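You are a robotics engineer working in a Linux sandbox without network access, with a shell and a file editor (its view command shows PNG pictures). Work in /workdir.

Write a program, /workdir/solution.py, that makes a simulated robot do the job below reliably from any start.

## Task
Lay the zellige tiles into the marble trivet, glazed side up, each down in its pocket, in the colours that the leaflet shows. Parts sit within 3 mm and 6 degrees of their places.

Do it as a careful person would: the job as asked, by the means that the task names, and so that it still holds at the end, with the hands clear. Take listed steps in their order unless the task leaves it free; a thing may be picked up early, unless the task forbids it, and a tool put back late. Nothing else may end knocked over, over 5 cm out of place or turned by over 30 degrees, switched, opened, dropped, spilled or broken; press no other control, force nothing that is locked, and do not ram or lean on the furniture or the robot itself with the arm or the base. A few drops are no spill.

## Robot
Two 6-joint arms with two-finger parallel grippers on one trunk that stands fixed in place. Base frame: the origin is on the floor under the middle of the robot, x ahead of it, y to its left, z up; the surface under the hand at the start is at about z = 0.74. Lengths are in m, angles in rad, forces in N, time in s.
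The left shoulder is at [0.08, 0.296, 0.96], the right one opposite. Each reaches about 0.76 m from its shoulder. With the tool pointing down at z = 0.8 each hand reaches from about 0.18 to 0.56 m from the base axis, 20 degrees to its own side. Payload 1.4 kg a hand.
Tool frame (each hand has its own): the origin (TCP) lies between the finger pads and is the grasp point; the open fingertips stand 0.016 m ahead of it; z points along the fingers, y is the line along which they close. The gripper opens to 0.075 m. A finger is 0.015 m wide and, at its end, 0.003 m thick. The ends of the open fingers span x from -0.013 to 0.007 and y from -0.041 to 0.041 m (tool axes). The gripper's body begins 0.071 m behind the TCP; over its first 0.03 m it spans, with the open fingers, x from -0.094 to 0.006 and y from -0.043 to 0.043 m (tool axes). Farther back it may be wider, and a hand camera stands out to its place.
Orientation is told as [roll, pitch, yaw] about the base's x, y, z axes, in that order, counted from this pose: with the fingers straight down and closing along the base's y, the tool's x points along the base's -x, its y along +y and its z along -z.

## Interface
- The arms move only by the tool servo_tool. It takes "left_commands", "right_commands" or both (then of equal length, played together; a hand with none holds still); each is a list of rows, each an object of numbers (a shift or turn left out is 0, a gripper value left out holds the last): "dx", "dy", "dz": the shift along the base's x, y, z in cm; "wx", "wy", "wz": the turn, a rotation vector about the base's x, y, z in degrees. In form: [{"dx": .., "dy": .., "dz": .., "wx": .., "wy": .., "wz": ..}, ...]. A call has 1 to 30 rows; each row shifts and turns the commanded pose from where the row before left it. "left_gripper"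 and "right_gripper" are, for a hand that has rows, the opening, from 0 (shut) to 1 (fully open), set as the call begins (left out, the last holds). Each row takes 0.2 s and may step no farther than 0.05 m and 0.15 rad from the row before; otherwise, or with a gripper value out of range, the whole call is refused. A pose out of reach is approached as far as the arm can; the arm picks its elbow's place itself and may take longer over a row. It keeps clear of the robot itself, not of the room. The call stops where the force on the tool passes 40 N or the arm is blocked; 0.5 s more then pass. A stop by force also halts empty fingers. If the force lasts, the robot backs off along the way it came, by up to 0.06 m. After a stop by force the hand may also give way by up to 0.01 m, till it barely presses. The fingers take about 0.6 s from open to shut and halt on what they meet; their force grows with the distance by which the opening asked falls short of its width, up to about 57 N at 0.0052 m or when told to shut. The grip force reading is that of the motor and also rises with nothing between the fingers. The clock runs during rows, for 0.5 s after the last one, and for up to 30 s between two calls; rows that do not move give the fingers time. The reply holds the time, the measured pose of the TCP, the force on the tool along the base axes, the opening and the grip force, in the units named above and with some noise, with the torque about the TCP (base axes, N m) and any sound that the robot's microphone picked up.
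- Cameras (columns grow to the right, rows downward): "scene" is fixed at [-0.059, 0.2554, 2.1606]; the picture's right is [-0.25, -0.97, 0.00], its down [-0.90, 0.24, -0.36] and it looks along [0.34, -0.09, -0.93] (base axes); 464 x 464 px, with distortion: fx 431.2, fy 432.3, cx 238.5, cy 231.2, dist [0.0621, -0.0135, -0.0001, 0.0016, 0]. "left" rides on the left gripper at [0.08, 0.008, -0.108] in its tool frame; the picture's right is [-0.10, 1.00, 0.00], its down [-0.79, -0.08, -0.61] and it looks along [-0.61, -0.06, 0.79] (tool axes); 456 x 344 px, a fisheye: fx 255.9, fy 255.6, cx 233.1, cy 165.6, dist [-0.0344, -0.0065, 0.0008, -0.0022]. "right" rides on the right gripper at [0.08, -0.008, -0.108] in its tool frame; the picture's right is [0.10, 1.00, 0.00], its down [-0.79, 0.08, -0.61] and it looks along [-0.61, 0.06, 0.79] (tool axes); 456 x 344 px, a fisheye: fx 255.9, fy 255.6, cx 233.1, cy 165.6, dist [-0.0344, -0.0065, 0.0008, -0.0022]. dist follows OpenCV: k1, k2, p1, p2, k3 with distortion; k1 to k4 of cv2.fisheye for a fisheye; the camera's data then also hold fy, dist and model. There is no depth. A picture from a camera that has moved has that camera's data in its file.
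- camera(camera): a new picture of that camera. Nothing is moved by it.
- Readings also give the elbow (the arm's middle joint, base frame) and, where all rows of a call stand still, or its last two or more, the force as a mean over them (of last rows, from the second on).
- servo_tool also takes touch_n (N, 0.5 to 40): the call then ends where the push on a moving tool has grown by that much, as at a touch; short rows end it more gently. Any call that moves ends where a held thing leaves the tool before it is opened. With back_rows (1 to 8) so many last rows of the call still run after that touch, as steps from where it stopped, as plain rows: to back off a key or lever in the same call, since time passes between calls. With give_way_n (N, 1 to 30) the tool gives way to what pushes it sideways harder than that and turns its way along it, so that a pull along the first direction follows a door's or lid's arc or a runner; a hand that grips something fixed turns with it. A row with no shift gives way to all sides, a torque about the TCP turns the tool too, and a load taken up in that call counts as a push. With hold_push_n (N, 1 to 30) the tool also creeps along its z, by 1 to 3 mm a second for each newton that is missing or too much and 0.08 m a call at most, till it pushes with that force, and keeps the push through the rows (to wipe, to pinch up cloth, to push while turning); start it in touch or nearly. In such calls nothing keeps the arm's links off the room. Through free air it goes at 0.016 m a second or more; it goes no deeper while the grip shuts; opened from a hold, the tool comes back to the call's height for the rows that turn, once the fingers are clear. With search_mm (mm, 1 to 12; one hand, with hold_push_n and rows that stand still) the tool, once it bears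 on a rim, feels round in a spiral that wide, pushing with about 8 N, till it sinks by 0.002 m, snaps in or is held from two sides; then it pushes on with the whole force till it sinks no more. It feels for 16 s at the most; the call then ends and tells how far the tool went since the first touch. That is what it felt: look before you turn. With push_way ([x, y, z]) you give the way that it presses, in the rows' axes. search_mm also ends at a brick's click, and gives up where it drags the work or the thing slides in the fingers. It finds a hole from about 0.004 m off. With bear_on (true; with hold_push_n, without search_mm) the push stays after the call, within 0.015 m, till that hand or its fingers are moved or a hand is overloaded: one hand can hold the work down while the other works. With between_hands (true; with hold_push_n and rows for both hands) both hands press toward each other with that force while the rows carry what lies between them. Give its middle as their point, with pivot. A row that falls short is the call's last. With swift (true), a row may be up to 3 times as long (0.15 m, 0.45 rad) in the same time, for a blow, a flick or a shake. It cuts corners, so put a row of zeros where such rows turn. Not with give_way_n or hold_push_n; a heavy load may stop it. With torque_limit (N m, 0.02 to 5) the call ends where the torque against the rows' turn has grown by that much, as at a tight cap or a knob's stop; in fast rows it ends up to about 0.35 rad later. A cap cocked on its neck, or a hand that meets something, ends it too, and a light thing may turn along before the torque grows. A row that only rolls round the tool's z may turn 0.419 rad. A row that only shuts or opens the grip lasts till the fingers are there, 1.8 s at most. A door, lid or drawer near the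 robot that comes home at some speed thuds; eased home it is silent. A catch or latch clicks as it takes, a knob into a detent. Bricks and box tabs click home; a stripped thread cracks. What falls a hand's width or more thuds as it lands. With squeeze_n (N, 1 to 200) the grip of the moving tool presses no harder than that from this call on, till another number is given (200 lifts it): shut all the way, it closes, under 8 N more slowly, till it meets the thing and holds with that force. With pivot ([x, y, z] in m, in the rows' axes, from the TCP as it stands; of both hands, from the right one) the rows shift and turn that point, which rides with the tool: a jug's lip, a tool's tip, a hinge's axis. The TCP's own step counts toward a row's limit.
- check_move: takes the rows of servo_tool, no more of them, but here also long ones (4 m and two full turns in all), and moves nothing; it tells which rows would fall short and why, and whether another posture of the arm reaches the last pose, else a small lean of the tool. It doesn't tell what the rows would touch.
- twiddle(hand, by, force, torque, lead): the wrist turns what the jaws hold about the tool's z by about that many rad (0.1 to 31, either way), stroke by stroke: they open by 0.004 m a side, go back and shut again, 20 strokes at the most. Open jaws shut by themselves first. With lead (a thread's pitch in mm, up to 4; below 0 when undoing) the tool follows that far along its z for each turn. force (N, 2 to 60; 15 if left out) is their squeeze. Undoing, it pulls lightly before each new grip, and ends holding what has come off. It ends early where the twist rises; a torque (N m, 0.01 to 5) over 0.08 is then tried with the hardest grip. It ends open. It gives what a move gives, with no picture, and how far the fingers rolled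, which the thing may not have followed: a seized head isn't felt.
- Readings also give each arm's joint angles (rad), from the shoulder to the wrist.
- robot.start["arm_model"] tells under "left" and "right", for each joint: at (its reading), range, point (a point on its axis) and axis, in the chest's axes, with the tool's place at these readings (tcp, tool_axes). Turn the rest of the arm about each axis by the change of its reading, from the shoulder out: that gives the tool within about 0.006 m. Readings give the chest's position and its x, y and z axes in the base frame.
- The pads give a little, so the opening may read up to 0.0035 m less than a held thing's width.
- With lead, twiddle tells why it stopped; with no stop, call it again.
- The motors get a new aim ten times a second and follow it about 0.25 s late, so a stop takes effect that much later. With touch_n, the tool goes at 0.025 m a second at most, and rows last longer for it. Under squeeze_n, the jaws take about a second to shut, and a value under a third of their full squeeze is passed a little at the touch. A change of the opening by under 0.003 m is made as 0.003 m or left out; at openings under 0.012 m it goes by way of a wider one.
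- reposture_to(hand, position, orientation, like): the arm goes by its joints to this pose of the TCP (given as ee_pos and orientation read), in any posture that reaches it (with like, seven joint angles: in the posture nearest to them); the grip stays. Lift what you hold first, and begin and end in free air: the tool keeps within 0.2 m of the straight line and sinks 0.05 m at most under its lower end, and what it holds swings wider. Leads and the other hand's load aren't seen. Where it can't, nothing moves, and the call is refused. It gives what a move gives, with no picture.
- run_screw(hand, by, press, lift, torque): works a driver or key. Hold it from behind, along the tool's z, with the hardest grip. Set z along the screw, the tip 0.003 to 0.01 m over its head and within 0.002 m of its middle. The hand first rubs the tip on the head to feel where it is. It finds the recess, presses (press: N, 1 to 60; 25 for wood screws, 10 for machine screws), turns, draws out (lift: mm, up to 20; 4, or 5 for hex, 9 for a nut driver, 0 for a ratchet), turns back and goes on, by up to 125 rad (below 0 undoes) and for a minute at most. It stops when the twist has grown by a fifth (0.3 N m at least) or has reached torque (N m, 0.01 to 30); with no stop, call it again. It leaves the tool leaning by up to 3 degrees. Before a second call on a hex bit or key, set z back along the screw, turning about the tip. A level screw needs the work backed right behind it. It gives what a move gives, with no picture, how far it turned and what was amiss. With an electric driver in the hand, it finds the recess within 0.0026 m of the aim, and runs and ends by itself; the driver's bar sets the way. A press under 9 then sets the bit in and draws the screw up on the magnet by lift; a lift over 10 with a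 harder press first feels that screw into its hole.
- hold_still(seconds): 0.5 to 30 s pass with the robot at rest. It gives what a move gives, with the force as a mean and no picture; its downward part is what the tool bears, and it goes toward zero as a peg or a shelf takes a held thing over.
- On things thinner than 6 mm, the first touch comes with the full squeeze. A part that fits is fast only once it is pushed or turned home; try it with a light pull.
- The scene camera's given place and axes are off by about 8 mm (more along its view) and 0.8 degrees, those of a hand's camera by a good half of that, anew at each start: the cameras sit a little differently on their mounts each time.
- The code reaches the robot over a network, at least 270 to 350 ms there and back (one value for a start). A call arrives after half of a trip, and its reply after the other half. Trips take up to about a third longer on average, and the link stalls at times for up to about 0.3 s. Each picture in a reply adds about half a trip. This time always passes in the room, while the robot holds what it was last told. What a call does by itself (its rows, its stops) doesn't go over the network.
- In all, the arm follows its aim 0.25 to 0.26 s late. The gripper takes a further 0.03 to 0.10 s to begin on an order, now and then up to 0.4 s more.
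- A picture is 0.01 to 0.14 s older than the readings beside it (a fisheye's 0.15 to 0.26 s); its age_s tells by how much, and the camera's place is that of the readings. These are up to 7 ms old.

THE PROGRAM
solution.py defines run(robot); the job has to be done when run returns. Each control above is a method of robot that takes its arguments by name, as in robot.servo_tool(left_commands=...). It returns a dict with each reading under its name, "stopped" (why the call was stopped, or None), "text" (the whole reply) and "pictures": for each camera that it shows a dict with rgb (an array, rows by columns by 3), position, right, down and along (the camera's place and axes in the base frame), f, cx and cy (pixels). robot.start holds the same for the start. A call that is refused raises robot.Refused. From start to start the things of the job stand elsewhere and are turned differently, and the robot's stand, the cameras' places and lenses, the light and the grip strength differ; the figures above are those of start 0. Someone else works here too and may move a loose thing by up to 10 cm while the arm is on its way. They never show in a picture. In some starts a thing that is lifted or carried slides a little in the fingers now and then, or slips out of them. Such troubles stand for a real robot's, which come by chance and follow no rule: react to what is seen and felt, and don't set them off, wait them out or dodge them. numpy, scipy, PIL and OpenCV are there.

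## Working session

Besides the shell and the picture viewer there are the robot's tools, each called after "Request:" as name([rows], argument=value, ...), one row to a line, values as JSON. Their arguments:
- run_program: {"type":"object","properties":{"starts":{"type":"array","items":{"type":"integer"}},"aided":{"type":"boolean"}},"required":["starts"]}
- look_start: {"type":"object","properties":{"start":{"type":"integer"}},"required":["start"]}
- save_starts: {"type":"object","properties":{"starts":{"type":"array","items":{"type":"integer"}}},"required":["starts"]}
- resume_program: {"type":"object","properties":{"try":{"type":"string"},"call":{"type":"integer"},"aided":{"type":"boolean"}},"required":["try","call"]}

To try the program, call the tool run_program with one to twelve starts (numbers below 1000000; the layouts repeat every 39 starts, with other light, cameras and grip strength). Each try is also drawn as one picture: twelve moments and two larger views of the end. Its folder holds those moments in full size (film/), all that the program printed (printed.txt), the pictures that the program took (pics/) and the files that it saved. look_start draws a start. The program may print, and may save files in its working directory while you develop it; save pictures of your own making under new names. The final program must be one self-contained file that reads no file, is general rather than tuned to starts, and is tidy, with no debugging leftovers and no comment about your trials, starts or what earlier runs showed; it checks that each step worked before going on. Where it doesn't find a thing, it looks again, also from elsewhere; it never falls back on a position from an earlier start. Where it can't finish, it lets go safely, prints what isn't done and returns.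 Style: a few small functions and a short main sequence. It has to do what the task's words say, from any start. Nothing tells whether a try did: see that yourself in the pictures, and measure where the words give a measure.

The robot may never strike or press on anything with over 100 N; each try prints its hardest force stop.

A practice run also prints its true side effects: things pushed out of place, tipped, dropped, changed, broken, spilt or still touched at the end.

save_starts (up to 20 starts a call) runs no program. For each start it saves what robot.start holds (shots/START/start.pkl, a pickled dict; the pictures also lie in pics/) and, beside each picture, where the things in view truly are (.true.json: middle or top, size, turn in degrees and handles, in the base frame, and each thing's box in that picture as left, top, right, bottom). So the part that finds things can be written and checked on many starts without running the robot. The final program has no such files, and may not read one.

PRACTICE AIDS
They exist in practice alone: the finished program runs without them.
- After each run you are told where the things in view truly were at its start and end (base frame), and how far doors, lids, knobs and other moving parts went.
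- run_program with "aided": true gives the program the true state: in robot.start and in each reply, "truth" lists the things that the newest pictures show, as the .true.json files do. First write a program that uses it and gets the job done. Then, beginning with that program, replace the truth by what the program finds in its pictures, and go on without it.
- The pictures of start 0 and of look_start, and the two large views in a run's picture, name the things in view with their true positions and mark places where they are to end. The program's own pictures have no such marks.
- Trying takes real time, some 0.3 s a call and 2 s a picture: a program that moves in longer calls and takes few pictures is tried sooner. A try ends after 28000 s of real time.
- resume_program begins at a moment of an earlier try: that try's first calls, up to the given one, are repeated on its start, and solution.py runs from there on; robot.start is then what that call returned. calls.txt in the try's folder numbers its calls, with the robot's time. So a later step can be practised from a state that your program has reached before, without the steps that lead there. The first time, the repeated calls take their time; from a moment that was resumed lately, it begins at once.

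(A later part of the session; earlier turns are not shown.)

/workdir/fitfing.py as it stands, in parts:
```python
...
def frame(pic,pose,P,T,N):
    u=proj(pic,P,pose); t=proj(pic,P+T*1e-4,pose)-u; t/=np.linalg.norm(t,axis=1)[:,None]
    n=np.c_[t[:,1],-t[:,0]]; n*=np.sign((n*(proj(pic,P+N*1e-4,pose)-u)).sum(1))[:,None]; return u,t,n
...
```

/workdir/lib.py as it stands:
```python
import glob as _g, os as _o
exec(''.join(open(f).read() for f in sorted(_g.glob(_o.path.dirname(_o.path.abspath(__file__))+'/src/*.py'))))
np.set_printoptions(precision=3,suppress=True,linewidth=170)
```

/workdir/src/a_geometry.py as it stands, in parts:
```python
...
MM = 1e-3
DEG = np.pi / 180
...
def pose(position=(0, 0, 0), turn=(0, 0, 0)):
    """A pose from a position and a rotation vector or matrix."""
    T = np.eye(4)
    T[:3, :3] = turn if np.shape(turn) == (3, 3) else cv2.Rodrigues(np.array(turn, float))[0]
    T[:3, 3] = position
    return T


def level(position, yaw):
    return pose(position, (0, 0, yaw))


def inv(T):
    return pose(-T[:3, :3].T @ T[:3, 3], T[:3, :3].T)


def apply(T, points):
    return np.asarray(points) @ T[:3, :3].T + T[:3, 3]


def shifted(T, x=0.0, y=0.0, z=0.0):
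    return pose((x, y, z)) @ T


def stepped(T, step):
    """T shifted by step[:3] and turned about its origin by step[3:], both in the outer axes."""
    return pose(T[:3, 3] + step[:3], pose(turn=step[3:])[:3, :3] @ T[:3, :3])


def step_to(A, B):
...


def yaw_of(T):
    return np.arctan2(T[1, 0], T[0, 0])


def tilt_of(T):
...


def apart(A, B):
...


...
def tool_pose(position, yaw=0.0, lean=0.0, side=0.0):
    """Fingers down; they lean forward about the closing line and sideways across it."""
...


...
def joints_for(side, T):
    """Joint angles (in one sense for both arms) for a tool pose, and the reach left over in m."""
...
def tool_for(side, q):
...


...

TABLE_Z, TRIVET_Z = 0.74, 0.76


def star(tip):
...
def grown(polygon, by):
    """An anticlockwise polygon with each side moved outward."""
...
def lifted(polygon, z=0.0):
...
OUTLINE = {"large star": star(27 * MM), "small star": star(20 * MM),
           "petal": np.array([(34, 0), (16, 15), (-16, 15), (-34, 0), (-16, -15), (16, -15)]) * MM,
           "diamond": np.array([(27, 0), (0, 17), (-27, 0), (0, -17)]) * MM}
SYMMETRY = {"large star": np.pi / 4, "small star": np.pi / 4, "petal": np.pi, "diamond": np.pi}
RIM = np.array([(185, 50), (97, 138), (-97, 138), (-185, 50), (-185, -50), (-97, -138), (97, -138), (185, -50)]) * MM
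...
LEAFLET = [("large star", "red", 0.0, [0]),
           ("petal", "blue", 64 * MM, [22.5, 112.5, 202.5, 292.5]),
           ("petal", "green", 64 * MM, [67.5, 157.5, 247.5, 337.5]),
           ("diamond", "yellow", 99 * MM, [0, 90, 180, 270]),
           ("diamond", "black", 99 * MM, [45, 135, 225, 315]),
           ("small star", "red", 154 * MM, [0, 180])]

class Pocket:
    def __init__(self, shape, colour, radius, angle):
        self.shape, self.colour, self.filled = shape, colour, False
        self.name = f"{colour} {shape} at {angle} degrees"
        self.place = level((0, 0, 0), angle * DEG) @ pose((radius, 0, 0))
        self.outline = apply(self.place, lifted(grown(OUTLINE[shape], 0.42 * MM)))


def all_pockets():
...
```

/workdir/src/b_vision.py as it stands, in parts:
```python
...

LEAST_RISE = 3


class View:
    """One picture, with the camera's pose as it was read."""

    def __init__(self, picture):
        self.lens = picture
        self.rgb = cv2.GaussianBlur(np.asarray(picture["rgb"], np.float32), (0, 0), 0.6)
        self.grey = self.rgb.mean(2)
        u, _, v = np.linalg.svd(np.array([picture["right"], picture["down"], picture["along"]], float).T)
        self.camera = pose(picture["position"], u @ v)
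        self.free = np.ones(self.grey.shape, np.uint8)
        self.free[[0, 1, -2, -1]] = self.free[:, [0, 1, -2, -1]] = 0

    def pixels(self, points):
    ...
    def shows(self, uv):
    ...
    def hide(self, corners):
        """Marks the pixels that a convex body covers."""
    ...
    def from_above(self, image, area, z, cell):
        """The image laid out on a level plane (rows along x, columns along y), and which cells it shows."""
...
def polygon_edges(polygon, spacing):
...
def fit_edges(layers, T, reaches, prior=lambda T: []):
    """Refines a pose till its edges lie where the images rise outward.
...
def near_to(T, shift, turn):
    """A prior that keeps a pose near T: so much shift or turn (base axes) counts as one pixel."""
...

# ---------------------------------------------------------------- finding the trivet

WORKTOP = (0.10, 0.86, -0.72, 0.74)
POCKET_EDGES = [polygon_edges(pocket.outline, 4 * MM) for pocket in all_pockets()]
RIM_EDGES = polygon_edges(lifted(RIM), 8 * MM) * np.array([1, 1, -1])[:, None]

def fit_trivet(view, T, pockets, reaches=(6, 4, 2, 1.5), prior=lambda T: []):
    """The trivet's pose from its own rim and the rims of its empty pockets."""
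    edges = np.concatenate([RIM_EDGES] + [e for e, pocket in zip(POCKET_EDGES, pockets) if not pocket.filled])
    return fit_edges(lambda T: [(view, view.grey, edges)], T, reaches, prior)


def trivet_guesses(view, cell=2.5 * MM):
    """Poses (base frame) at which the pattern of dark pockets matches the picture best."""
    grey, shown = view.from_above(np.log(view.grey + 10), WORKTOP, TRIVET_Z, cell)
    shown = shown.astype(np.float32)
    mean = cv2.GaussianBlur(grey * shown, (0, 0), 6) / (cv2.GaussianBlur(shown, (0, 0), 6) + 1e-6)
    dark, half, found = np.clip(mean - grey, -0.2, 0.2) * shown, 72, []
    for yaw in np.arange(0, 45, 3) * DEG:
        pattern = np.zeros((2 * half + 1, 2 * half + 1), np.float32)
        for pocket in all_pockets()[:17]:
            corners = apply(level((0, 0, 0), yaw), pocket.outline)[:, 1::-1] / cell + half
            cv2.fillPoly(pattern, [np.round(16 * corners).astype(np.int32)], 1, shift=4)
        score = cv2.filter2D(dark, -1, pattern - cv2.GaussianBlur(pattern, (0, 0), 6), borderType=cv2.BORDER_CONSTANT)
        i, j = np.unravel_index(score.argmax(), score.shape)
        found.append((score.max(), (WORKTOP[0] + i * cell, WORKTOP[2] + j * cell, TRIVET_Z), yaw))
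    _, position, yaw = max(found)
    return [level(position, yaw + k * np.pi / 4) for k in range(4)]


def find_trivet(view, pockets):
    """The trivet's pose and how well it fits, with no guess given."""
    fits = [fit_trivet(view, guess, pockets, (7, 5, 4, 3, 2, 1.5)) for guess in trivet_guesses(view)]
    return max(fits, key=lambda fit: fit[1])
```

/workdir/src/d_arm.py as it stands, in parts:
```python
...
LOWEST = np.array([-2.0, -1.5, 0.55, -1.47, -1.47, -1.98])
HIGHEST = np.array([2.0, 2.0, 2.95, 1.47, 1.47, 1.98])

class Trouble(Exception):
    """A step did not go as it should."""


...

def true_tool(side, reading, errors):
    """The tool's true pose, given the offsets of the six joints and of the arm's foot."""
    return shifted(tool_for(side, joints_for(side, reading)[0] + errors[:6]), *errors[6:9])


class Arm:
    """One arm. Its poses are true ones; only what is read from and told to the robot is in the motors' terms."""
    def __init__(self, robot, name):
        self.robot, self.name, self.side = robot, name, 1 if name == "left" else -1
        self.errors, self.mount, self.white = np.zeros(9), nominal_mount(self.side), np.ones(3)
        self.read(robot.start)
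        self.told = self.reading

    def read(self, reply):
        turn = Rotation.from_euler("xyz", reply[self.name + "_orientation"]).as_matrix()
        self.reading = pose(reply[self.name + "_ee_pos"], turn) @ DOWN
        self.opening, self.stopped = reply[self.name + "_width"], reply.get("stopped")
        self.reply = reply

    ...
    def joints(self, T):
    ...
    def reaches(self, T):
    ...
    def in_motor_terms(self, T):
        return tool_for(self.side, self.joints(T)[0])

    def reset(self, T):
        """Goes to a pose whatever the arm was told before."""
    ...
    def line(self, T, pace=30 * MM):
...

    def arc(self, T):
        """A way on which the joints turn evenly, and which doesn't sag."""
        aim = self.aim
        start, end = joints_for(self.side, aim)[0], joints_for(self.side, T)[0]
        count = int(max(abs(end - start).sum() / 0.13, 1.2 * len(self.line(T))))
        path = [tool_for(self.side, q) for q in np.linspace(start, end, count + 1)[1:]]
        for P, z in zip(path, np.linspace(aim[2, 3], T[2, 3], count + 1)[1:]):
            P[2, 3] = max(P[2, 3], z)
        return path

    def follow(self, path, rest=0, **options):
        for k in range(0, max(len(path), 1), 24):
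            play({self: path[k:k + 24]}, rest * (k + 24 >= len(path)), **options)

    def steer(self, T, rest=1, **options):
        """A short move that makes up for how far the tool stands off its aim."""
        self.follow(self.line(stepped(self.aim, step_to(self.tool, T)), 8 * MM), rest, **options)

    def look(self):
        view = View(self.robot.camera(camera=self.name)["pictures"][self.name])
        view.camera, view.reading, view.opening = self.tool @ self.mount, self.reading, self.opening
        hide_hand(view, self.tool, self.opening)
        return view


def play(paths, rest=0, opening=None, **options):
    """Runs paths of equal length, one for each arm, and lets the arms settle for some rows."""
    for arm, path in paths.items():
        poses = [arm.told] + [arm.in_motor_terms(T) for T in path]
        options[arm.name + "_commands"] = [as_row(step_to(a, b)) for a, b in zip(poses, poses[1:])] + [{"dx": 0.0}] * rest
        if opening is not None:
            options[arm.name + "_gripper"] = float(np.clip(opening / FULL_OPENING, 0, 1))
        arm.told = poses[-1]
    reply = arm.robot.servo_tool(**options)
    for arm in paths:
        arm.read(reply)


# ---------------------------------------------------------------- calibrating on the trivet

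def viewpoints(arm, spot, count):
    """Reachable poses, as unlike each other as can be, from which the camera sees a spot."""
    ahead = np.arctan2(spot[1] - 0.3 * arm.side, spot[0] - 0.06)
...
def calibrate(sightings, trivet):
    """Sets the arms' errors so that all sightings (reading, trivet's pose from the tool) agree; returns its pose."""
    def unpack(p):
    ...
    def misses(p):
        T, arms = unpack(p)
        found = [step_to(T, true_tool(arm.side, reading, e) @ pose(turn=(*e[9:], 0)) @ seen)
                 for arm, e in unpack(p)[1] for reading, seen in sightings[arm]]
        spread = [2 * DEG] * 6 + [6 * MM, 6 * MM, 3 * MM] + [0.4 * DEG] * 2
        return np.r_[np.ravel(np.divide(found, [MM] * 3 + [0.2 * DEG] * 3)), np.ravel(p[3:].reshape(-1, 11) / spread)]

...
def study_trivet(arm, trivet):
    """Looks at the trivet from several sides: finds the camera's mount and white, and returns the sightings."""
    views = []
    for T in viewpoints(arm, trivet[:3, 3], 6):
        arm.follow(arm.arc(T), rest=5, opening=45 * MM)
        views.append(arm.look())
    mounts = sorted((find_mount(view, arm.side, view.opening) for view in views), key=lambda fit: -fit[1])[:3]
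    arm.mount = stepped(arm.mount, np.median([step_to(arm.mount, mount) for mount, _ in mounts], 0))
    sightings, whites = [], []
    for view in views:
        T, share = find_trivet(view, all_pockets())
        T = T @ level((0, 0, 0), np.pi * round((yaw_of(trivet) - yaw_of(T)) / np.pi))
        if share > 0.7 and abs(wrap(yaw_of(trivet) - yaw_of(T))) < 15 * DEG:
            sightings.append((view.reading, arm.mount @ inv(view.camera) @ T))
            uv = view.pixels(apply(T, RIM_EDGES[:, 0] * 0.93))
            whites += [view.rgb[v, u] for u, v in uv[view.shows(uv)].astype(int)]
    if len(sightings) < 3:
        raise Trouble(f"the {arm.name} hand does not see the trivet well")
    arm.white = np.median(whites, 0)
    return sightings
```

View /workdir/v/a.png

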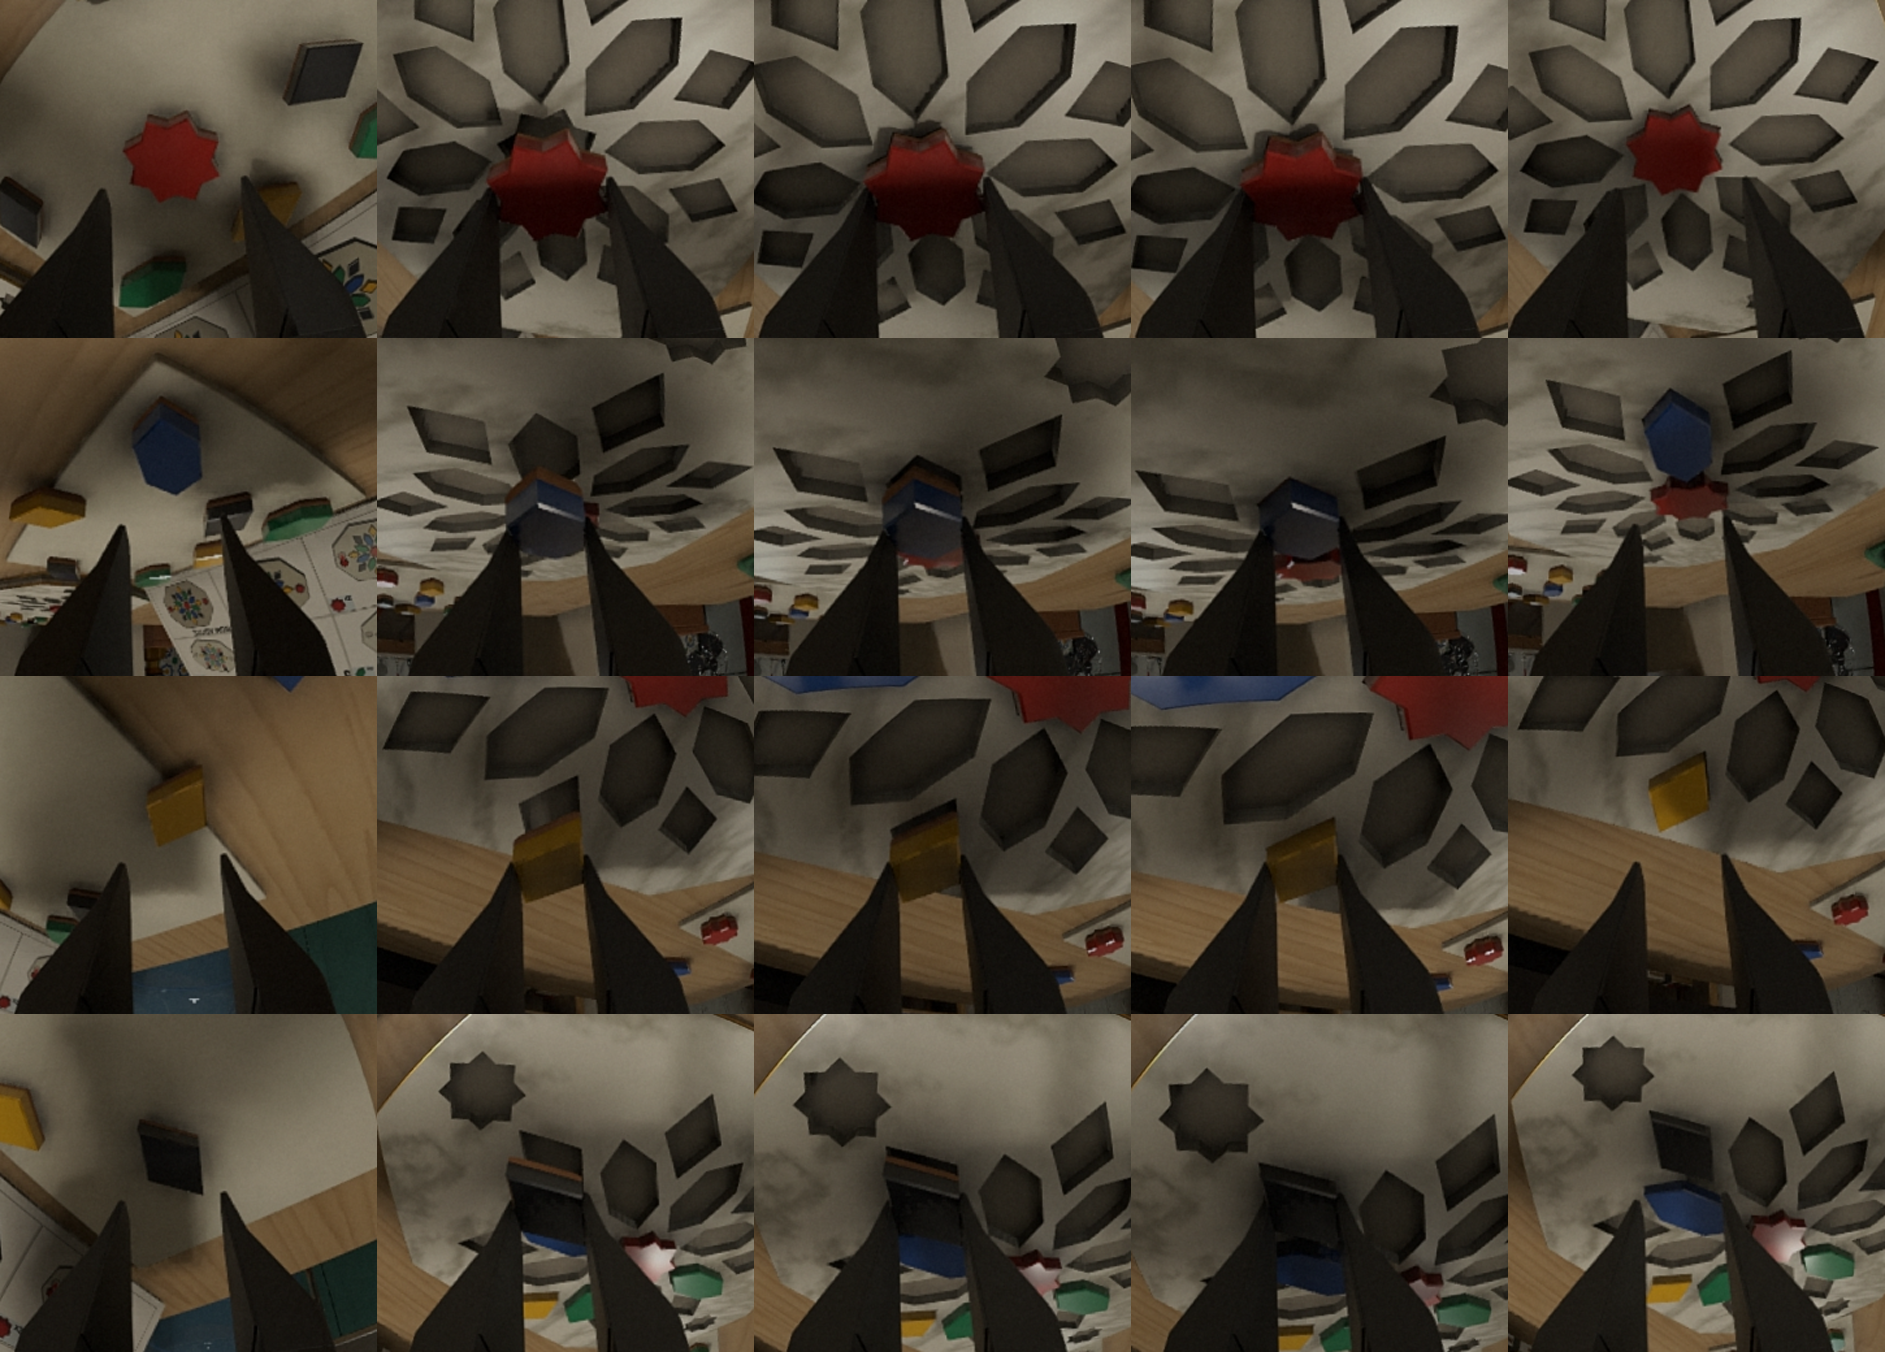

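```bash
cd /workdir && python3 - <<'EOF'
s=open('src/a_geometry.py').read()
s=s.replace('''TABLE_Z, TRIVET_Z = 0.74, 0.76
''','''TABLE_Z, TRIVET_Z = 0.74, 0.76
THICK, GLAZED, PROUD = 17 * MM, 10 * MM, 9.5 * MM  # a tile's height, that of its glaze, and how far it stands out when laid
''')
s=s.replace('''class Pocket:
    def __init__(self, shape, colour, radius, angle):
        self.shape, self.colour, self.filled = shape, colour, False
        self.name = f"{colour} {shape} at {angle} degrees"
        self.place = level((0, 0, 0), angle * DEG) @ pose((radius, 0, 0))
        self.outline = apply(self.place, lifted(grown(OUTLINE[shape], 0.42 * MM)))
''','''class Tile:
    """Its pose is that of the middle of its glazed face, with x along its length."""

    def __init__(self, shape, colour, T):
        self.shape, self.colour, self.pose = shape, colour, T


class Pocket:
    """Its seat is the pose of its tile in the frame of the trivet's top."""

    def __init__(self, shape, colour, radius, angle):
        self.shape, self.colour, self.filled = shape, colour, False
        self.name = f"{colour} {shape} at {angle} degrees"
        self.seat = level((0, 0, PROUD), angle * DEG) @ pose((radius, 0, 0))
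        self.outline = apply(self.seat, lifted(grown(OUTLINE[shape], 0.42 * MM), -PROUD))


def alike(shape, T):
    """All poses in which a tile looks as it does at T."""
    return [T @ level((0, 0, 0), yaw) for yaw in np.arange(0, 6.2, SYMMETRY[shape])]
''')
open('src/a_geometry.py','w').write(s)
s=open('src/b_vision.py').read()
s=s.replace('''    def __init__(self, picture):
        self.lens = picture
        self.rgb = cv2.GaussianBlur(np.asarray(picture["rgb"], np.float32), (0, 0), 0.6)
        self.grey = self.rgb.mean(2)
''','''    def __init__(self, picture, white=(1, 1, 1)):
        self.lens = picture
        self.rgb = cv2.GaussianBlur(np.asarray(picture["rgb"], np.float32), (0, 0), 0.6)
        self.grey = self.rgb.mean(2)
        self.logs = np.log(self.rgb / np.float32(white) + 0.07)
        self.contrast = {colour: self.logs @ np.float32(mix) * 50 for colour, mix in CONTRAST.items()}
''')
s=s.replace('''LEAST_RISE = 3
''','''LEAST_RISE = 3
# For each glaze, the mix of log red, green and blue that is lower on it than around it.
CONTRAST = {"red": (-1, 1, 0), "blue": (1, 0, -1), "green": (1, -1, 0), "yellow": (0, -1, 1), "black": (1, 0, 0)}
''')
a=s.index('# ---------------------------------------------------------------- finding the trivet')
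trivet=s[a:]; s=s[:a].rstrip('\n')+'\n'
open('src/b_vision.py','w').write(s)
a=trivet.index('def fit_trivet'); b=trivet.index('def trivet_guesses')
trivet=trivet[:a]+'''def fit_trivet(views, T, pockets, reaches=(6, 4, 2, 1.5), prior=lambda T: []):
    """The trivet's pose from its rim, its empty pockets and the tiles that lie in it."""
    rims = np.concatenate([RIM_EDGES] + [e for e, pocket in zip(POCKET_EDGES, pockets) if not pocket.filled])

    def layers(view):
        yield view, view.grey, rims
        for colour in CONTRAST:
            edges = [moved(pocket.seat, silhouette(pocket.shape, T @ pocket.seat, view)[::2])
                     for pocket in pockets if pocket.filled and pocket.colour == colour]
            if edges:
                yield view, view.contrast[colour], np.concatenate(edges)

    found = [layer for view in views for layer in layers(view)]
    return fit_edges(lambda T: found, T, reaches, prior)


'''+trivet[b:]
trivet=trivet.replace('fit_trivet(view, guess','fit_trivet([view], guess').replace('WORKTOP = (0.10, 0.86, -0.72, 0.74)\n','')
open('src/c_find.py','w').write('''

# ---------------------------------------------------------------- finding tiles

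WORKTOP = (0.15, 0.80, -0.72, 0.74)
TILE_EDGES = {shape: polygon_edges(lifted(outline), 2 * MM) for shape, outline in OUTLINE.items()}


def moved(T, edges):
    return edges @ T[:3, :3].T + np.array([T[:3, 3], (0, 0, 0), (0, 0, 0)])


def within(shape, points):
    x, y, _ = TILE_EDGES[shape][:, 0].T
    bound = np.interp(np.arctan2(points[..., 1], points[..., 0]), np.arctan2(y, x), np.hypot(x, y), period=2 * np.pi)
    return np.hypot(points[..., 0], points[..., 1]) < bound


def silhouette(shape, T, view):
    """The edges that bound the glaze of a tile at T in a view."""
    eye, edges = apply(inv(T), view.camera[:3, 3]), TILE_EDGES[shape].copy()
    edges[((eye - edges[:, 0]) * edges[:, 2]).sum(1) > 0, 0, 2] = -GLAZED
    rays = edges[:, 0] + 1.2 * MM * edges[:, 2] - eye
    passes = eye + rays * ((np.linspace(0, -GLAZED, 5)[:, None] - eye[2]) / rays[:, 2])[..., None]
    return edges[~within(shape, passes).any(0)]


def fit_tile(views, tile, reaches, prior):
    """A tile's refined pose, and how well it fits."""
    return fit_edges(lambda T: [(view, view.contrast[tile.colour], silhouette(tile.shape, T, view)) for view in views],
                     tile.pose, reaches, prior)


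def quality(view, points):
    """How much a view tells about level things at these points: most when they are near and right below."""
    rays = view.camera[:3, 3] - points
    length = np.linalg.norm(rays, axis=-1)
    return np.maximum(rays[..., 2] / length - 0.5, 0) / length**2


def best_views(views, point, count=4):
    ring = view_ring = point + lifted(OUTLINE["diamond"])
    worth = [quality(view, point) * view.shows(view.pixels(ring)).mean() ** 3 for view in views]
    return [views[k] for k in np.argsort(worth)[::-1][:count] if worth[k] > 0.1 * max(worth)]


def glaze_maps(views, cell):
    """For each colour, how much each cell of the worktop looks like that glaze."""
    total, maps = 1e-3, dict.fromkeys(CONTRAST, 0)
    x, y = np.meshgrid(np.arange(*WORKTOP[:2], cell), np.arange(*WORKTOP[2:], cell), indexing="ij")
    for view in views:
        logs, shown = view.from_above(view.logs, WORKTOP, TRIVET_Z, cell)
        r, g, b = np.moveaxis(logs, -1, 0)
        around = cv2.morphologyEx(np.where(shown, r, -3), cv2.MORPH_CLOSE, np.ones((25, 25)))
        margins = {"red": np.minimum(r - g - 0.5, b - g + 0.45), "blue": np.minimum(b - r - 0.25, b - g),
                   "green": np.minimum(g - r - 0.22, g - b), "yellow": np.minimum(g - b - 0.55, g - r + 0.5),
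                   "black": np.minimum(around - r - 0.55, 0.3 - np.ptp(logs, axis=2))}
        weight = shown * quality(view, np.stack([x, y, np.full_like(x, TRIVET_Z)], -1))
        total = total + weight
        for colour, margin in margins.items():
            maps[colour] = maps[colour] + weight * np.clip(0.5 + margin / 0.2, 0, 1)
    return {colour: cv2.GaussianBlur(summed / total, (0, 0), 8 * MM / cell) for colour, summed in maps.items()}


def glaze_spots(views, cell=2 * MM):
    """Colour and place of whatever may be a tile."""
    for colour, seen in glaze_maps(views, cell).items():
        for i, j in np.argwhere((seen > 0.3) & (seen == cv2.dilate(seen, np.ones((17, 17))))):
            yield colour, np.array([WORKTOP[0] + i * cell, WORKTOP[2] + j * cell, TRIVET_Z])


def identify(views, colour, guesses):
    """The tile of that colour that fits best near one of the guessed poses, and how well it does."""
    fits = []
    for shape in {shape for shape, glaze, _, _ in LEAFLET if glaze == colour}:
        for guess in guesses(shape):
            T, share = fit_tile(views, Tile(shape, colour, guess), (8, 5, 3), near_to(guess, 3 * MM, 4 * DEG))
            fits.append((Tile(shape, colour, T), share))
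    tile = max(fits, key=lambda fit: fit[1])[0]
    tile.pose, share = fit_tile(views, tile, (4, 3, 2.5), near_to(tile.pose, 5 * MM, 10 * DEG))
    return tile, share


def lying_at(spot):
    return lambda shape: [level(spot, yaw) for yaw in np.arange(0, SYMMETRY[shape] - 0.01, 22.5 * DEG)]


'''.replace('ring = view_ring =','ring =')+trivet)
s=open('src/d_arm.py').read()
s=s.replace('''        return tool_for(self.side, self.joints(T)[0])''','''        return tool_for(self.side, np.clip(self.joints(T)[0], LOWEST - (0, 0, 0.15, 0.04, 0.04, 0.05), HIGHEST + 0.04))''')
a=s.index('    def arc(self'); b=s.index('    def follow')
s=s[:a]+'''    def arc(self, T):
        """A way on which the joints turn evenly, but which neither sags nor swings out to the back."""
        aim = self.aim
        start, end = joints_for(self.side, aim)[0], joints_for(self.side, T)[0]
        count = int(max(abs(end - start).sum() / 0.13, 1.3 * len(self.line(T))))
        path = []
        for s in np.arange(1, count + 1) / count:
            P = tool_for(self.side, (1 - s) * start + s * end)
            back = (1 - s) * aim[0, 3] + s * T[0, 3] - min(0.05, apart(aim, T) / 4) * np.sin(np.pi * s)
            low = (1 - s) * lowest(aim) + s * lowest(T)
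            path.append(shifted(P, x=min(0, max(back, 0.42) - P[0, 3]), z=max(0, low - lowest(P))))
        return path

'''+s[b:]
s=s.replace('''        self.follow(self.line(stepped(self.aim, step_to(self.tool, T)), 8 * MM), rest, **options)
''','''        self.follow(self.line(stepped(self.aim, step_to(self.tool, T)), 8 * MM), rest, **options)

    def home_in(self, T, tolerance):
        for _ in range(5):
            self.steer(T)
            if np.linalg.norm(step_to(self.tool, T)[:3]) < tolerance:
                break

    def rise(self, height=TRAVEL_Z, **options):
        """Goes straight up till the fingertips are at that height."""
        tool = self.tool
        self.follow(self.line(shifted(tool, z=max(0, height - apply(tool, TIP)[2])), 15 * MM), **options)

    def travel(self, T, rest=4, **options):
        """Goes to a pose over the top of whatever lies on the table."""
        if apply(self.tool, TIP)[2] < TRAVEL_Z - 8 * MM:
            self.rise()
        above = shifted(T, z=max(0, TRAVEL_Z - apply(T, TIP)[2]))
        self.follow(self.arc(above) + [shifted(T, z=(above - T)[2, 3] * s) for s in (0.5, 0)], rest, **options)
        if np.linalg.norm(step_to(self.tool, T)[:3]) > 20 * MM:
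            raise Trouble(f"the {self.name} hand did not get where it was sent")

    def park(self):
        if apart(self.aim, self.parked) > 0.02:
            self.travel(self.parked, rest=0)
''')
s=s.replace('''            play({self: path[k:k + 24]}, rest * (k + 24 >= len(path)), **options)
''','''            play({self: path[k:k + 24]}, rest * (k + 24 >= len(path)), **options)
''')
s=s.replace('''        arm.read(reply)

''','''        arm.read(reply)
    if reply["stopped"]:
        for arm in paths:
            arm.told = arm.reading
        raise Trouble(reply["stopped"])

''',1) if False else s
s=s.replace('''    for arm in paths:
        arm.read(reply)
''','''    for arm in paths:
        arm.read(reply)
        if reply["stopped"]:
            arm.told = arm.reading
    if reply["stopped"]:
        raise Trouble(reply["stopped"])
''')
s=s.replace('''        self.opening, self.stopped = reply[self.name + "_width"], reply.get("stopped")
''','''        self.opening = reply[self.name + "_width"]
''')
s=s.replace('''        self.read(robot.start)
''','''        self.parked = tool_pose((0.28, 0.38 * self.side, 0.94))
        self.read(robot.start)
''')
s=s.replace('''["pictures"][self.name])''','''["pictures"][self.name], self.white)''')
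s=s.replace('''

class Trouble''','''TIP = np.array([0, 0, 16 * MM])
TRAVEL_Z = 0.805  # of the fingertips
CAMERA_BOX = np.array(list(itertools.product((0.06, 0.1), (-0.03, 0.03), (-0.125, -0.1))))
BODY_BOX = np.array(list(itertools.product((-0.094, 0.006), (-0.055, 0.055), (-0.15, -0.071))))


class Trouble''',1)
s=s.replace('''def true_tool(''','''def lowest(tool):
    """The height of the lowest point of the hand, or of a tile in it."""
    return apply(tool, np.r_[CAMERA_BOX, TIP + lifted(OUTLINE["petal"], 8 * MM)])[:, 2].min()


def true_tool(''')
s=s.replace("arm.follow(arm.arc(T), rest=5, opening=45 * MM)","arm.travel(T, rest=5, opening=45 * MM)")
s=s.replace('''        T, arms = unpack(p)
        found = [step_to(T, true_tool(arm.side, reading, e) @ pose(turn=(*e[9:], 0)) @ seen)
                 for arm, e in unpack(p)[1] for''','''        T, arms = unpack(p)
        found = [step_to(T, true_tool(arm.side, reading, e) @ pose(turn=(*e[9:], 0)) @ seen)
                 for arm, e in arms for''')
open('src/d_arm.py','w').write(s)
EOF
cat > src/e_plan.py <<'EOF'


# ---------------------------------------------------------------- choosing grips

# The ways to hold each shape: the hand's heading on the tile, and the width between the fingers there.
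HOLDS = {"petal": [(0, 30 * MM)], "diamond": [(32.2 * DEG, 28.8 * MM), (-32.2 * DEG, 28.8 * MM)],
         "large star": [(22.5 * DEG, 49 * MM)], "small star": [(22.5 * DEG, 37 * MM)]}
LEANS = np.array([0, 10, 20, 27, 34, 40]) * DEG
BITE = 7.5 * MM  # how far the fingers reach down a tile's sides


def tips_at(position, yaw, lean):
    """The tool pose that brings the lowest corners of the fingers down to a point."""
    return level(position, yaw) @ tool_pose(np.array([7, 0, 7]) * MM * np.sin(lean), 0, lean) @ pose(-TIP)


class Grip:
    def __init__(self, arm, heading, width, lean):
        self.arm, self.width, self.lean = arm, width, lean
        self.hold = tips_at((0, 0, -BITE), heading, lean)  # the tool in the tile's frame
        self.cost = (abs(lean - 8 * DEG) / (20 * DEG)) ** 3


def can_work(arm, tool):
    """Whether the arm reaches a pose and the space above it, with its hand clear of the table and the robot."""
    hand = apply(tool, np.r_[CAMERA_BOX, BODY_BOX])
    return (tool[1, 3] * arm.side > -0.16 and hand[:, 0].min() > 0.14 and hand[:, 2].min() > 0.776
            and arm.reaches(tool) and arm.reaches(shifted(tool, z=0.05)))


def clears_leaflet(tool):
    """The leaflet stands right behind the rearmost tiles and leans back."""
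    x, _, z = apply(tool, BODY_BOX).T
    return tool[0, 3] < 0.46 or (x - tool[0, 3] < 0.75 * (z - TABLE_Z) + 10 * MM).all()


def room_for_fingers(tool, width, obstacles):
    """The least gap between the backs of the gripping fingers and any of these points."""
    x, y, z = apply(inv(tool), obstacles).T
    up = TIP[2] - z
    beside = (up > -2 * MM) & (x < 10 * MM) & (x > -9 * MM - 0.8 * up)
    return np.min(abs(y[beside]) - width / 2 - 2.6 * MM - 0.14 * up[beside], initial=1)


def top_points(shape, T):
    return apply(T, np.concatenate([TILE_EDGES[shape][:, 0], 0.6 * TILE_EDGES[shape][::2, 0]]))


def holdings(grip, shape, T, obstacles=None):
    """The looks-alike poses of a tile at T in which this grip works."""
    poses = [P for P in alike(shape, T) if can_work(grip.arm, P @ grip.hold)]
    return poses if obstacles is None else [
        P for P in poses if clears_leaflet(P @ grip.hold) and room_for_fingers(P @ grip.hold, grip.width, obstacles) > 3 * MM]


def strain(grip, T):
    """How near the arm comes to the ends of its reach and of its wrist's roll."""
    angles = grip.arm.joints(T @ grip.hold)[0]
    return 2 * max(0, 0.8 - angles[2]) + 0.1 * angles[5] ** 2 + 0.3 * angles[4] ** 2


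def options(grips, shape, T, obstacles=None):
    """For each grip that works on a tile at T: its cost there and the tile's pose that goes with it."""
    found = {grip: min(((strain(grip, P), P) for P in holdings(grip, shape, T, obstacles)), key=first, default=None)
             for grip in grips}
    return {grip: option for grip, option in found.items() if option}


def first(row):
    return row[0]
EOF
cat > src/f_job.py <<'EOF'


# ---------------------------------------------------------------- handling one tile

def pick(grip, tile, obstacles):
    """Looks at the tile from close by and takes it. Returns its pose in the tool's frame."""
    arm, planned = grip.arm, tile.pose
    gap = np.clip(room_for_fingers(planned @ grip.hold, grip.width, obstacles) / 2, 2.5 * MM, 6 * MM)
    arm.travel(planned @ pose((0, 0, 35 * MM)) @ grip.hold, opening=grip.width + 2 * gap)
    tile.pose, share = fit_tile([arm.look()], tile, (10, 6, 3, 2),
                                near_to(planned, (2 * MM, 2 * MM, 0.2 * MM), (0.3 * DEG, 0.3 * DEG, 5 * DEG)))
    if share < 0.55 or apart(tile.pose, planned) > 8 * MM:
        raise Trouble(f"the {tile.colour} {tile.shape} is not where it was")
    arm.home_in(tile.pose @ pose((0, 0, 12 * MM)) @ grip.hold, 1.5 * MM)
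    arm.home_in(tile.pose @ grip.hold, 1.5 * MM)
    x, _, z = (inv(arm.tool) @ tile.pose)[:3, 3]
    arm.follow([], rest=6, opening=0, squeeze_n=20)
    arm.rise()
    check_grip(grip)
    return pose((x, 0, z), inv(grip.hold)[:3, :3])


def check_grip(grip):
    if abs(grip.arm.opening + 0.7 * MM - grip.width) > 3 * MM:
        raise Trouble(f"the {grip.arm.name} hand does not hold its tile")


def pose_in_hand(view, arm, tile, held):
    """Where the tile sits between the fingers now; they leave it free only to slide and to pitch."""
    tool = arm.tool

    def prior(T):
        return step_to(held, inv(tool) @ T) / (0.4 * MM, 0.2 * MM, 0.4 * MM, 0.3 * DEG, 0.8 * DEG, 0.3 * DEG)

    T, share = fit_tile([view], Tile(tile.shape, tile.colour, tool @ held), (8, 5, 3, 2), prior)
    return inv(tool) @ T if share > 0.5 else held


def press_home(arm, tool):
    """Lowers the held tile to where it is laid and presses lightly. Returns how far it stays above."""
    arm.steer(shifted(tool, z=16 * MM))
    arm.home_in(shifted(tool, z=10 * MM), 0.8 * MM)
    arm.follow(arm.line(shifted(arm.aim, z=-15 * MM), 3 * MM), rest=2)
    return arm.tool[2, 3] - tool[2, 3]


def let_go(arm, gap=3 * MM):
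    arm.follow(arm.line(shifted(arm.tool, z=-MM)))
    arm.follow([], rest=3, opening=arm.opening + 2 * gap)
    arm.rise(rest=3)


def lies_in(T, seat):
    return apart(T, seat) < 2.5 * MM and abs(T[2, 3] - seat[2, 3]) < 2.5 * MM and tilt_of(inv(seat) @ T) < 4 * DEG


# ---------------------------------------------------------------- the job

SURVEY = [(0.27, 0.46, 0.94, -10), (0.42, 0.46, 0.90, 0), (0.55, 0.46, 0.89, 18),
          (0.55, 0.14, 0.89, 18), (0.42, 0.14, 0.90, 0), (0.27, 0.14, 0.94, -10)]
HANDLES = {"small star": 23 * MM, "diamond": 28 * MM}  # from a pocket's middle to that of the marble outside it
SPOTS = [(x, y) for x in (0.30, 0.26, 0.22) for y in (0, 0.08, -0.08, 0.15, -0.15, 0.24, -0.24, 0.4, -0.4, 0.5, -0.5)]


class Job:
    def __init__(self, robot):
        self.arms = [Arm(robot, "left"), Arm(robot, "right")]
        self.pockets, self.tiles, self.trivet = all_pockets(), [], None
        self.grips = {shape: [Grip(arm, *hold, lean) for arm in self.arms for hold in holds for lean in LEANS]
                      for shape, holds in HOLDS.items()}

    def use(self, arm):
        for other in self.arms:
            if other is not arm:
                other.park()
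        return arm

    def empty(self):
        return [pocket for pocket in self.pockets if not pocket.filled]

    def obstacles(self, but=None):
        points = [top_points(tile.shape, tile.pose) for tile in self.tiles if tile is not but]
        points += [top_points(p.shape, self.trivet @ p.seat) for p in self.pockets if p.filled]
        return np.concatenate(points + [apply(self.trivet, polygon_edges(lifted(RIM), 4 * MM)[:, 0])])

    def get_bearings(self):
        """Finds the trivet, and on it the errors of both arms."""
        for arm in self.arms:
            arm.reset(arm.parked)
        for x, arm in itertools.product((0.4, 0.5, 0.3), self.arms):
            self.use(arm).travel(tool_pose((x, 0.1 * arm.side, 0.94), -20 * DEG * arm.side, 10 * DEG))
            trivet, share = find_trivet(arm.look(), self.pockets)
            if share > 0.75:
                self.trivet = calibrate({arm: study_trivet(self.use(arm), trivet) for arm in self.arms}, trivet)
                return
        raise Trouble("the trivet was not found")

    def survey(self):
        """Looks over the whole worktop for the trivet and the tiles."""
        views = []
        for arm in self.arms:
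            for x, y, z, lean in SURVEY:
                self.use(arm).travel(tool_pose((x, y * arm.side, z), 0, lean * DEG), rest=5, opening=14 * MM)
                views.append(arm.look())
        self.locate_trivet(best_views(views, self.trivet[:3, 3]))
        self.tiles = []
        for colour, spot in glaze_spots(views):
            tile, share = identify(best_views(views, spot), colour, lying_at(spot))
            self.sort_in(tile, share)

    def sort_in(self, tile, share):
        """Notes a tile that was seen as laid or as loose."""
        local = inv(self.trivet) @ tile.pose
        on_trivet = cv2.pointPolygonTest(np.float32(RIM), local[:2, 3].tolist(), False) > 0
        height = tile.pose[2, 3] - (TRIVET_Z + PROUD if on_trivet else TABLE_Z + THICK)
        if share < 0.55 or not -4 * MM < height < 25 * MM or any(apart(tile.pose, t.pose) < 15 * MM for t in self.tiles):
            return
        for pocket in self.pockets:
            if (pocket.shape, pocket.colour) == (tile.shape, tile.colour) and apart(local, pocket.seat) < 12 * MM:
                pocket.filled = lies_in(local, pocket.seat)
                if pocket.filled:
                    return
        if tilt_of(tile.pose) < 4 * DEG:
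            tile.pose = level(tile.pose[:3, 3], yaw_of(tile.pose))
        self.tiles.append(tile)

    def locate_trivet(self, views):
        T, share = fit_trivet(views, self.trivet, self.pockets, (8, 5, 3, 2.5))
        if share < 0.6:
            guesses = [guess @ turn for guess in trivet_guesses(views[0]) for turn in (np.eye(4), level((0, 0, 0), np.pi))]
            T, share = max((fit_trivet(views, guess, self.pockets, (8, 5, 3, 2.5)) for guess in guesses), key=lambda f: f[1])
        if share < 0.5:
            raise Trouble("the trivet was not found again")
        self.trivet = level((*T[:2, 3], TRIVET_Z), yaw_of(T))

    def lean_needed(self, trivet, pocket):
        return min((g.lean for g in options(self.grips[pocket.shape], pocket.shape, trivet @ pocket.seat)), default=np.pi)

    def pinch(self, arm, shift):
        """A pose in which the arm holds the marble between an empty pocket and the rim, as far to its side as can be."""
        seats = [self.trivet @ p.seat @ pose((HANDLES[p.shape], 0, -PROUD - 6 * MM)) for p in self.empty()
                 if p.shape == "small star" or p.colour == "yellow" and abs(p.seat[0, 3]) < MM]
        for seat in sorted(seats, key=lambda T: -arm.side * np.sin(yaw_of(T)))[:1]:
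            for lean in LEANS:
                tool = tips_at(seat[:3, 3], yaw_of(seat) - arm.side * np.pi / 2, lean)
                if can_work(arm, tool) and can_work(arm, shifted(tool, *shift)):
                    return tool
        raise Trouble("the trivet cannot be taken hold of")

    def slide_trivet(self, goal):
        """Both hands take some of the trivet's weight and slide it."""
        shift = (goal - self.trivet)[:2, 3]
        holds = {arm: self.pinch(arm, shift) for arm in self.arms}
        self.use(None)
        for arm, tool in holds.items():
            arm.travel(shifted(tool, z=20 * MM), opening=40 * MM)
            arm.home_in(shifted(tool, z=10 * MM), 1.5 * MM)
            arm.home_in(tool, 1.5 * MM)
            arm.follow([], rest=5, opening=0, squeeze_n=200)
        lift = [(0, 0, 7 * MM), (0, 0, 14 * MM)] + [(*shift * s, 14 * MM) for s in np.linspace(0, 1, 8)]
        play({arm: [shifted(arm.aim, *d) for d in lift] for arm in self.arms}, rest=3)
        play({arm: [arm.tool] for arm in self.arms}, rest=2)
        play({arm: [] for arm in self.arms}, rest=3, opening=32 * MM)
        self.trivet = shifted(self.trivet, *np.mean([(arm.tool - holds[arm])[:2, 3] for arm in self.arms], 0))
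        for arm in self.arms:
            arm.rise(0.85, rest=4)
        self.locate_trivet([arm.look() for arm in self.arms])

    def lay(self, grip, tile, seat, pocket):
        """Takes a tile to its pocket and sees that it lies in it."""
        arm = self.use(grip.arm)
        held = pick(grip, tile, self.obstacles(tile))
        self.tiles.remove(tile)
        for _ in range(3):
            arm.travel(shifted(self.trivet @ seat, z=28 * MM) @ inv(held))
            check_grip(grip)
            view = arm.look()
            held = pose_in_hand(view, arm, tile, held)
            view.hide(apply(arm.tool @ held, np.concatenate([lifted(OUTLINE[tile.shape] * 1.1, z) for z in (0, -THICK)])))
            if press_home(arm, self.trivet_in(view) @ seat @ inv(held)) < 2 * MM:
                break
        let_go(arm)
        view = arm.look()
        goal = self.trivet_in(view) @ seat
        T, share = fit_tile([view], Tile(tile.shape, tile.colour, goal), (8, 5, 3, 2), near_to(goal, 0.7 * MM, 1.5 * DEG))
        pocket.filled = share > 0.5 and lies_in(T, goal)
        if not pocket.filled:
            raise Trouble(f"the {pocket.name} does not lie in its pocket")

    def trivet_in(self, view):
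        """The trivet's pose as this close view shows it."""
        T, share = fit_trivet([view], self.trivet, self.pockets, (6, 4, 2.5, 2), near_to(self.trivet, 0.5 * MM, 0.05 * DEG))
        if share < 0.45:
            raise Trouble("the trivet is not where it was")
        return T

    def set_down(self, grip, tile, spot):
        """Moves a tile to a free spot on the table, to take it anew from there."""
        arm = self.use(grip.arm)
        held = pick(grip, tile, self.obstacles(tile))
        arm.travel(shifted(spot, z=28 * MM) @ inv(held))
        check_grip(grip)
        held = pose_in_hand(arm.look(), arm, tile, held)
        arm.steer(shifted(spot, z=8 * MM) @ inv(held))
        arm.steer(shifted(spot, z=-3 * MM) @ inv(held))
        T = arm.tool @ held
        tile.pose = level((*T[:2, 3], spot[2, 3]), yaw_of(T))
        let_go(arm)

    def next_move(self, pockets):
        """Lays a tile into one of these pockets, all of one kind, or moves a tile to where that can be done."""
        shape, colour = pockets[0].shape, pockets[0].colour
        grips = self.grips[shape]
        takes = {tile: options(grips, shape, tile.pose, self.obstacles(tile))
                 for tile in self.tiles if (tile.shape, tile.colour) == (shape, colour)}
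        puts = {pocket: options(grips, shape, self.trivet @ pocket.seat) for pocket in pockets}
        pocket = min(pockets, key=lambda p: (not puts[p], len(puts[p])))
        moves = [(grip.cost + take[grip][0] + put[0], grip, tile, put[1])
                 for tile, take in takes.items() for grip, put in puts[pocket].items() if grip in take]
        if moves:
            _, grip, tile, seat = min(moves, key=first)
            tile.pose = takes[tile][grip][1]
            return self.lay(grip, tile, inv(self.trivet) @ seat, pocket)
        detours = [row for tile, take in takes.items() for row in self.detours(tile, take, puts[pocket])]
        if not detours:
            raise Trouble(f"no tile can be brought to the {pocket.name}")
        _, grip, tile, spot = min(detours, key=first)
        tile.pose = takes[tile][grip][1]
        self.set_down(grip, tile, spot)

    def detours(self, tile, takes, puts):
        """Free spots where one grip can leave the tile and another one, fit for the pocket, can take it."""
        obstacles = self.obstacles(tile)
        for x, y in SPOTS:
            if np.hypot(*(obstacles[:, :2] - (x, y)).T).min() > 55 * MM and self.off_trivet((x, y)):
                for yaw in np.arange(0, SYMMETRY[tile.shape] - 0.01, 22.5 * DEG):
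                    spot = level((x, y, TABLE_Z + THICK), yaw)
                    leave, take = (options(grips, tile.shape, spot) for grips in (takes, puts))
                    if leave and take:
                        grip = min(leave, key=lambda g: g.cost + takes[g][0] + leave[g][0])
                        cost = min(g.cost + puts[g][0] + take[g][0] for g in take)
                        yield cost + grip.cost + takes[grip][0] + leave[grip][0], grip, tile, leave[grip][1]

    def off_trivet(self, point):
        return cv2.pointPolygonTest(np.float32(RIM), apply(inv(self.trivet), (*point, 0))[:2].tolist(), False) < 0

    def fill(self, pockets):
        """Fills pockets kind by kind; after any trouble it looks over everything again."""
        for shape, colour, _, _ in LEAFLET:
            for _ in range(14):
                todo = [p for p in pockets if not p.filled and (p.shape, p.colour) == (shape, colour)]
                if not todo:
                    break
                try:
                    self.next_move(todo)
                except Trouble as trouble:
                    print("Looking again:", trouble)
                    self.survey()


def run(robot):
    job = Job(robot)
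    job.get_bearings()
    job.survey()
    if max(job.lean_needed(job.trivet, pocket) for pocket in job.pockets) > 20 * DEG:
        job.slide_trivet(shifted(job.trivet, x=-43 * MM))
    job.fill(job.pockets)
    job.survey()
    job.use(None)
    print("Not laid:", [pocket.name for pocket in job.empty()])
EOF
cat > dev.py <<'EOF'


# ================= development hooks
import pickle, time, traceback
np.set_printoptions(precision=1, suppress=True, linewidth=200)
U = np.array([1e3] * 3 + [1 / DEG] * 3)
LOG, VIEWS, STATE = [], [], {}
_out = open('trace.txt', 'w')
def say(*a): print(*a, file=_out, flush=True)
def wrapfn(owner, name, after=None, before=None):
    f = owner[name] if isinstance(owner, dict) else getattr(owner, name)
    def g(*a, **k):
        c = before(*a, **k) if before else None
        r = f(*a, **k)
        if after: after(r, c, *a, **k)
        return r
    owner.__setitem__(name, g) if isinstance(owner, dict) else setattr(owner, name, g)
def _look(v, c, arm):
    v.index = len(VIEWS)
    VIEWS.append(dict(lens=v.lens, camera=v.camera, tool=arm.tool, opening=arm.opening, white=arm.white, side=arm.side, reading=arm.reading,
                      truth=arm.reply.get('truth'), t=arm.reply['time']))
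wrapfn(Arm, 'look', _look)
def P(T): return f"{T[:3,3]*1e3} y{yaw_of(T)/DEG:.0f} t{tilt_of(T)/DEG:.0f}"
def _fit(r, c, views, tile, reaches, prior):
    who = traceback.extract_stack()[-3].name
    if who != 'identify':
        LOG.append(dict(kind=who, views=[v.index for v in views], shape=tile.shape, colour=tile.colour, guess=tile.pose, T=r[0], share=r[1]))
        say(f'    {who} v{views[0].index} {r[1]:.2f}', step_to(tile.pose, r[0]) * U)
wrapfn(globals(), 'fit_tile', _fit)
def _tr(r, c, job, view):
    LOG.append(dict(kind='trivet', views=[view.index], guess=job.trivet, T=r, filled=[p.filled for p in job.pockets]))
def _ft(r, c, views, T, *a, **k):
    if traceback.extract_stack()[-3].name in ('trivet_in', 'locate_trivet'): say(f'    trivet {r[1]:.2f}', step_to(T, r[0]) * U)
wrapfn(Job, 'trivet_in', _tr); wrapfn(globals(), 'fit_trivet', _ft)
def _ph(r, c, arm, tool): say('    press', step_to(tool, arm.tool) * U, 'F', np.array(arm.reply[arm.name + '_contact_force']), f'w{arm.opening*1e3:.1f}')
wrapfn(globals(), 'press_home', _ph)
def _lay(job, grip, tile, seat, pocket=None):
    say(f"t={grip.arm.reply['time']:.0f} call {STATE['calls']} {grip.arm.name} lean {grip.lean/DEG:.0f} {tile.colour} {tile.shape} {P(tile.pose)} ->", pocket.name if pocket else P(seat))
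wrapfn(Job, 'lay', None, _lay); wrapfn(Job, 'set_down', None, _lay)
def _si(r, c, job, tile, share):
    k = 'loose' if tile in job.tiles else 'laid' if sum(p.filled for p in job.pockets) and any(p.filled and p.colour == tile.colour and apart(job.trivet @ p.seat, tile.pose) < .003 for p in job.pockets) else 'NO'
    say(f'      seen {k} {tile.colour} {tile.shape} {P(tile.pose)} {share:.2f}')
wrapfn(Job, 'sort_in', _si)
def _sv(r, c, job):
    LOG.append(dict(kind='survey', views=list(range(c, len(VIEWS))), trivet=job.trivet, filled=[p.filled for p in job.pockets], tiles=[vars(t).copy() for t in job.tiles]))
    say('survey: loose', len(job.tiles), 'laid', 19 - len(job.empty()), 'trivet', P(job.trivet), 'call', STATE['calls'])
wrapfn(Job, 'survey', _sv, lambda job, *a, **k: len(VIEWS))
wrapfn(Job, 'slide_trivet', lambda r, c, job, goal: say('slid', P(c), '->', P(job.trivet)), lambda job, goal: job.trivet)
wrapfn(Job, 'get_bearings', lambda r, c, job: say('bearings', P(job.trivet), [np.r_[a.errors[:6] / DEG, a.errors[6:] * 1e3] for a in job.arms]))
_T = Trouble.__init__
def _ti(self, *a): _T(self, *a); say('!! TROUBLE', *a, 'call', STATE['calls'])
Trouble.__init__ = _ti
class Counted:
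    def __init__(s, r): s._r = r; s.start = r.start; s.Refused = r.Refused; STATE['calls'] = 0
    def __getattr__(s, n):
        f = getattr(s._r, n)
        def g(**k): STATE['calls'] += 1; return f(**k)
        return g
_run = run
def run(robot):
    try: _run(Counted(robot))
    finally: pickle.dump((LOG, VIEWS), open('log.pkl', 'wb'))
EOF
cat > mk.sh <<'EOF'
cd /workdir; cat src/*.py dev.py > solution.py; python3 -c "import ast;ast.parse(open('solution.py').read())"; python3 -m pyflakes solution.py 2>/dev/null; true
EOF
sh mk.sh; python3 - <<'EOF'
from lib import *
class R: start={h+k:v for h in ('left','right') for k,v in (('_orientation',[0,0,0]),('_ee_pos',[.3,.3,1]),('_width',.07))}
j=Job(R())
print([[a.reaches(tool_pose((x,y*a.side,z),0,l*DEG)) for x,y,z,l in SURVEY] for a in j.arms],[j.arms[0].reaches(tool_pose((x, 0.1, 0.94), -20 * DEG, 10 * DEG)) for x in (.3,.4,.5)])
import time; t=time.time(); W=level((.517,-.02,.76),-78*DEG); print([round(j.lean_needed(W,p)/DEG) for p in j.pockets],time.time()-t)
EOF
```

```text
[[np.True_, np.True_, np.True_, np.True_, np.True_, np.True_], [np.True_, np.True_, np.True_, np.True_, np.True_, np.True_]] [np.True_, np.True_, np.False_]
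[20, 34, 34, 10, 0, 34, 27, 10, 10, 0, 40, 0, 0, 27, 27, 0, 0, 0, 0] 0.079925537109375
```

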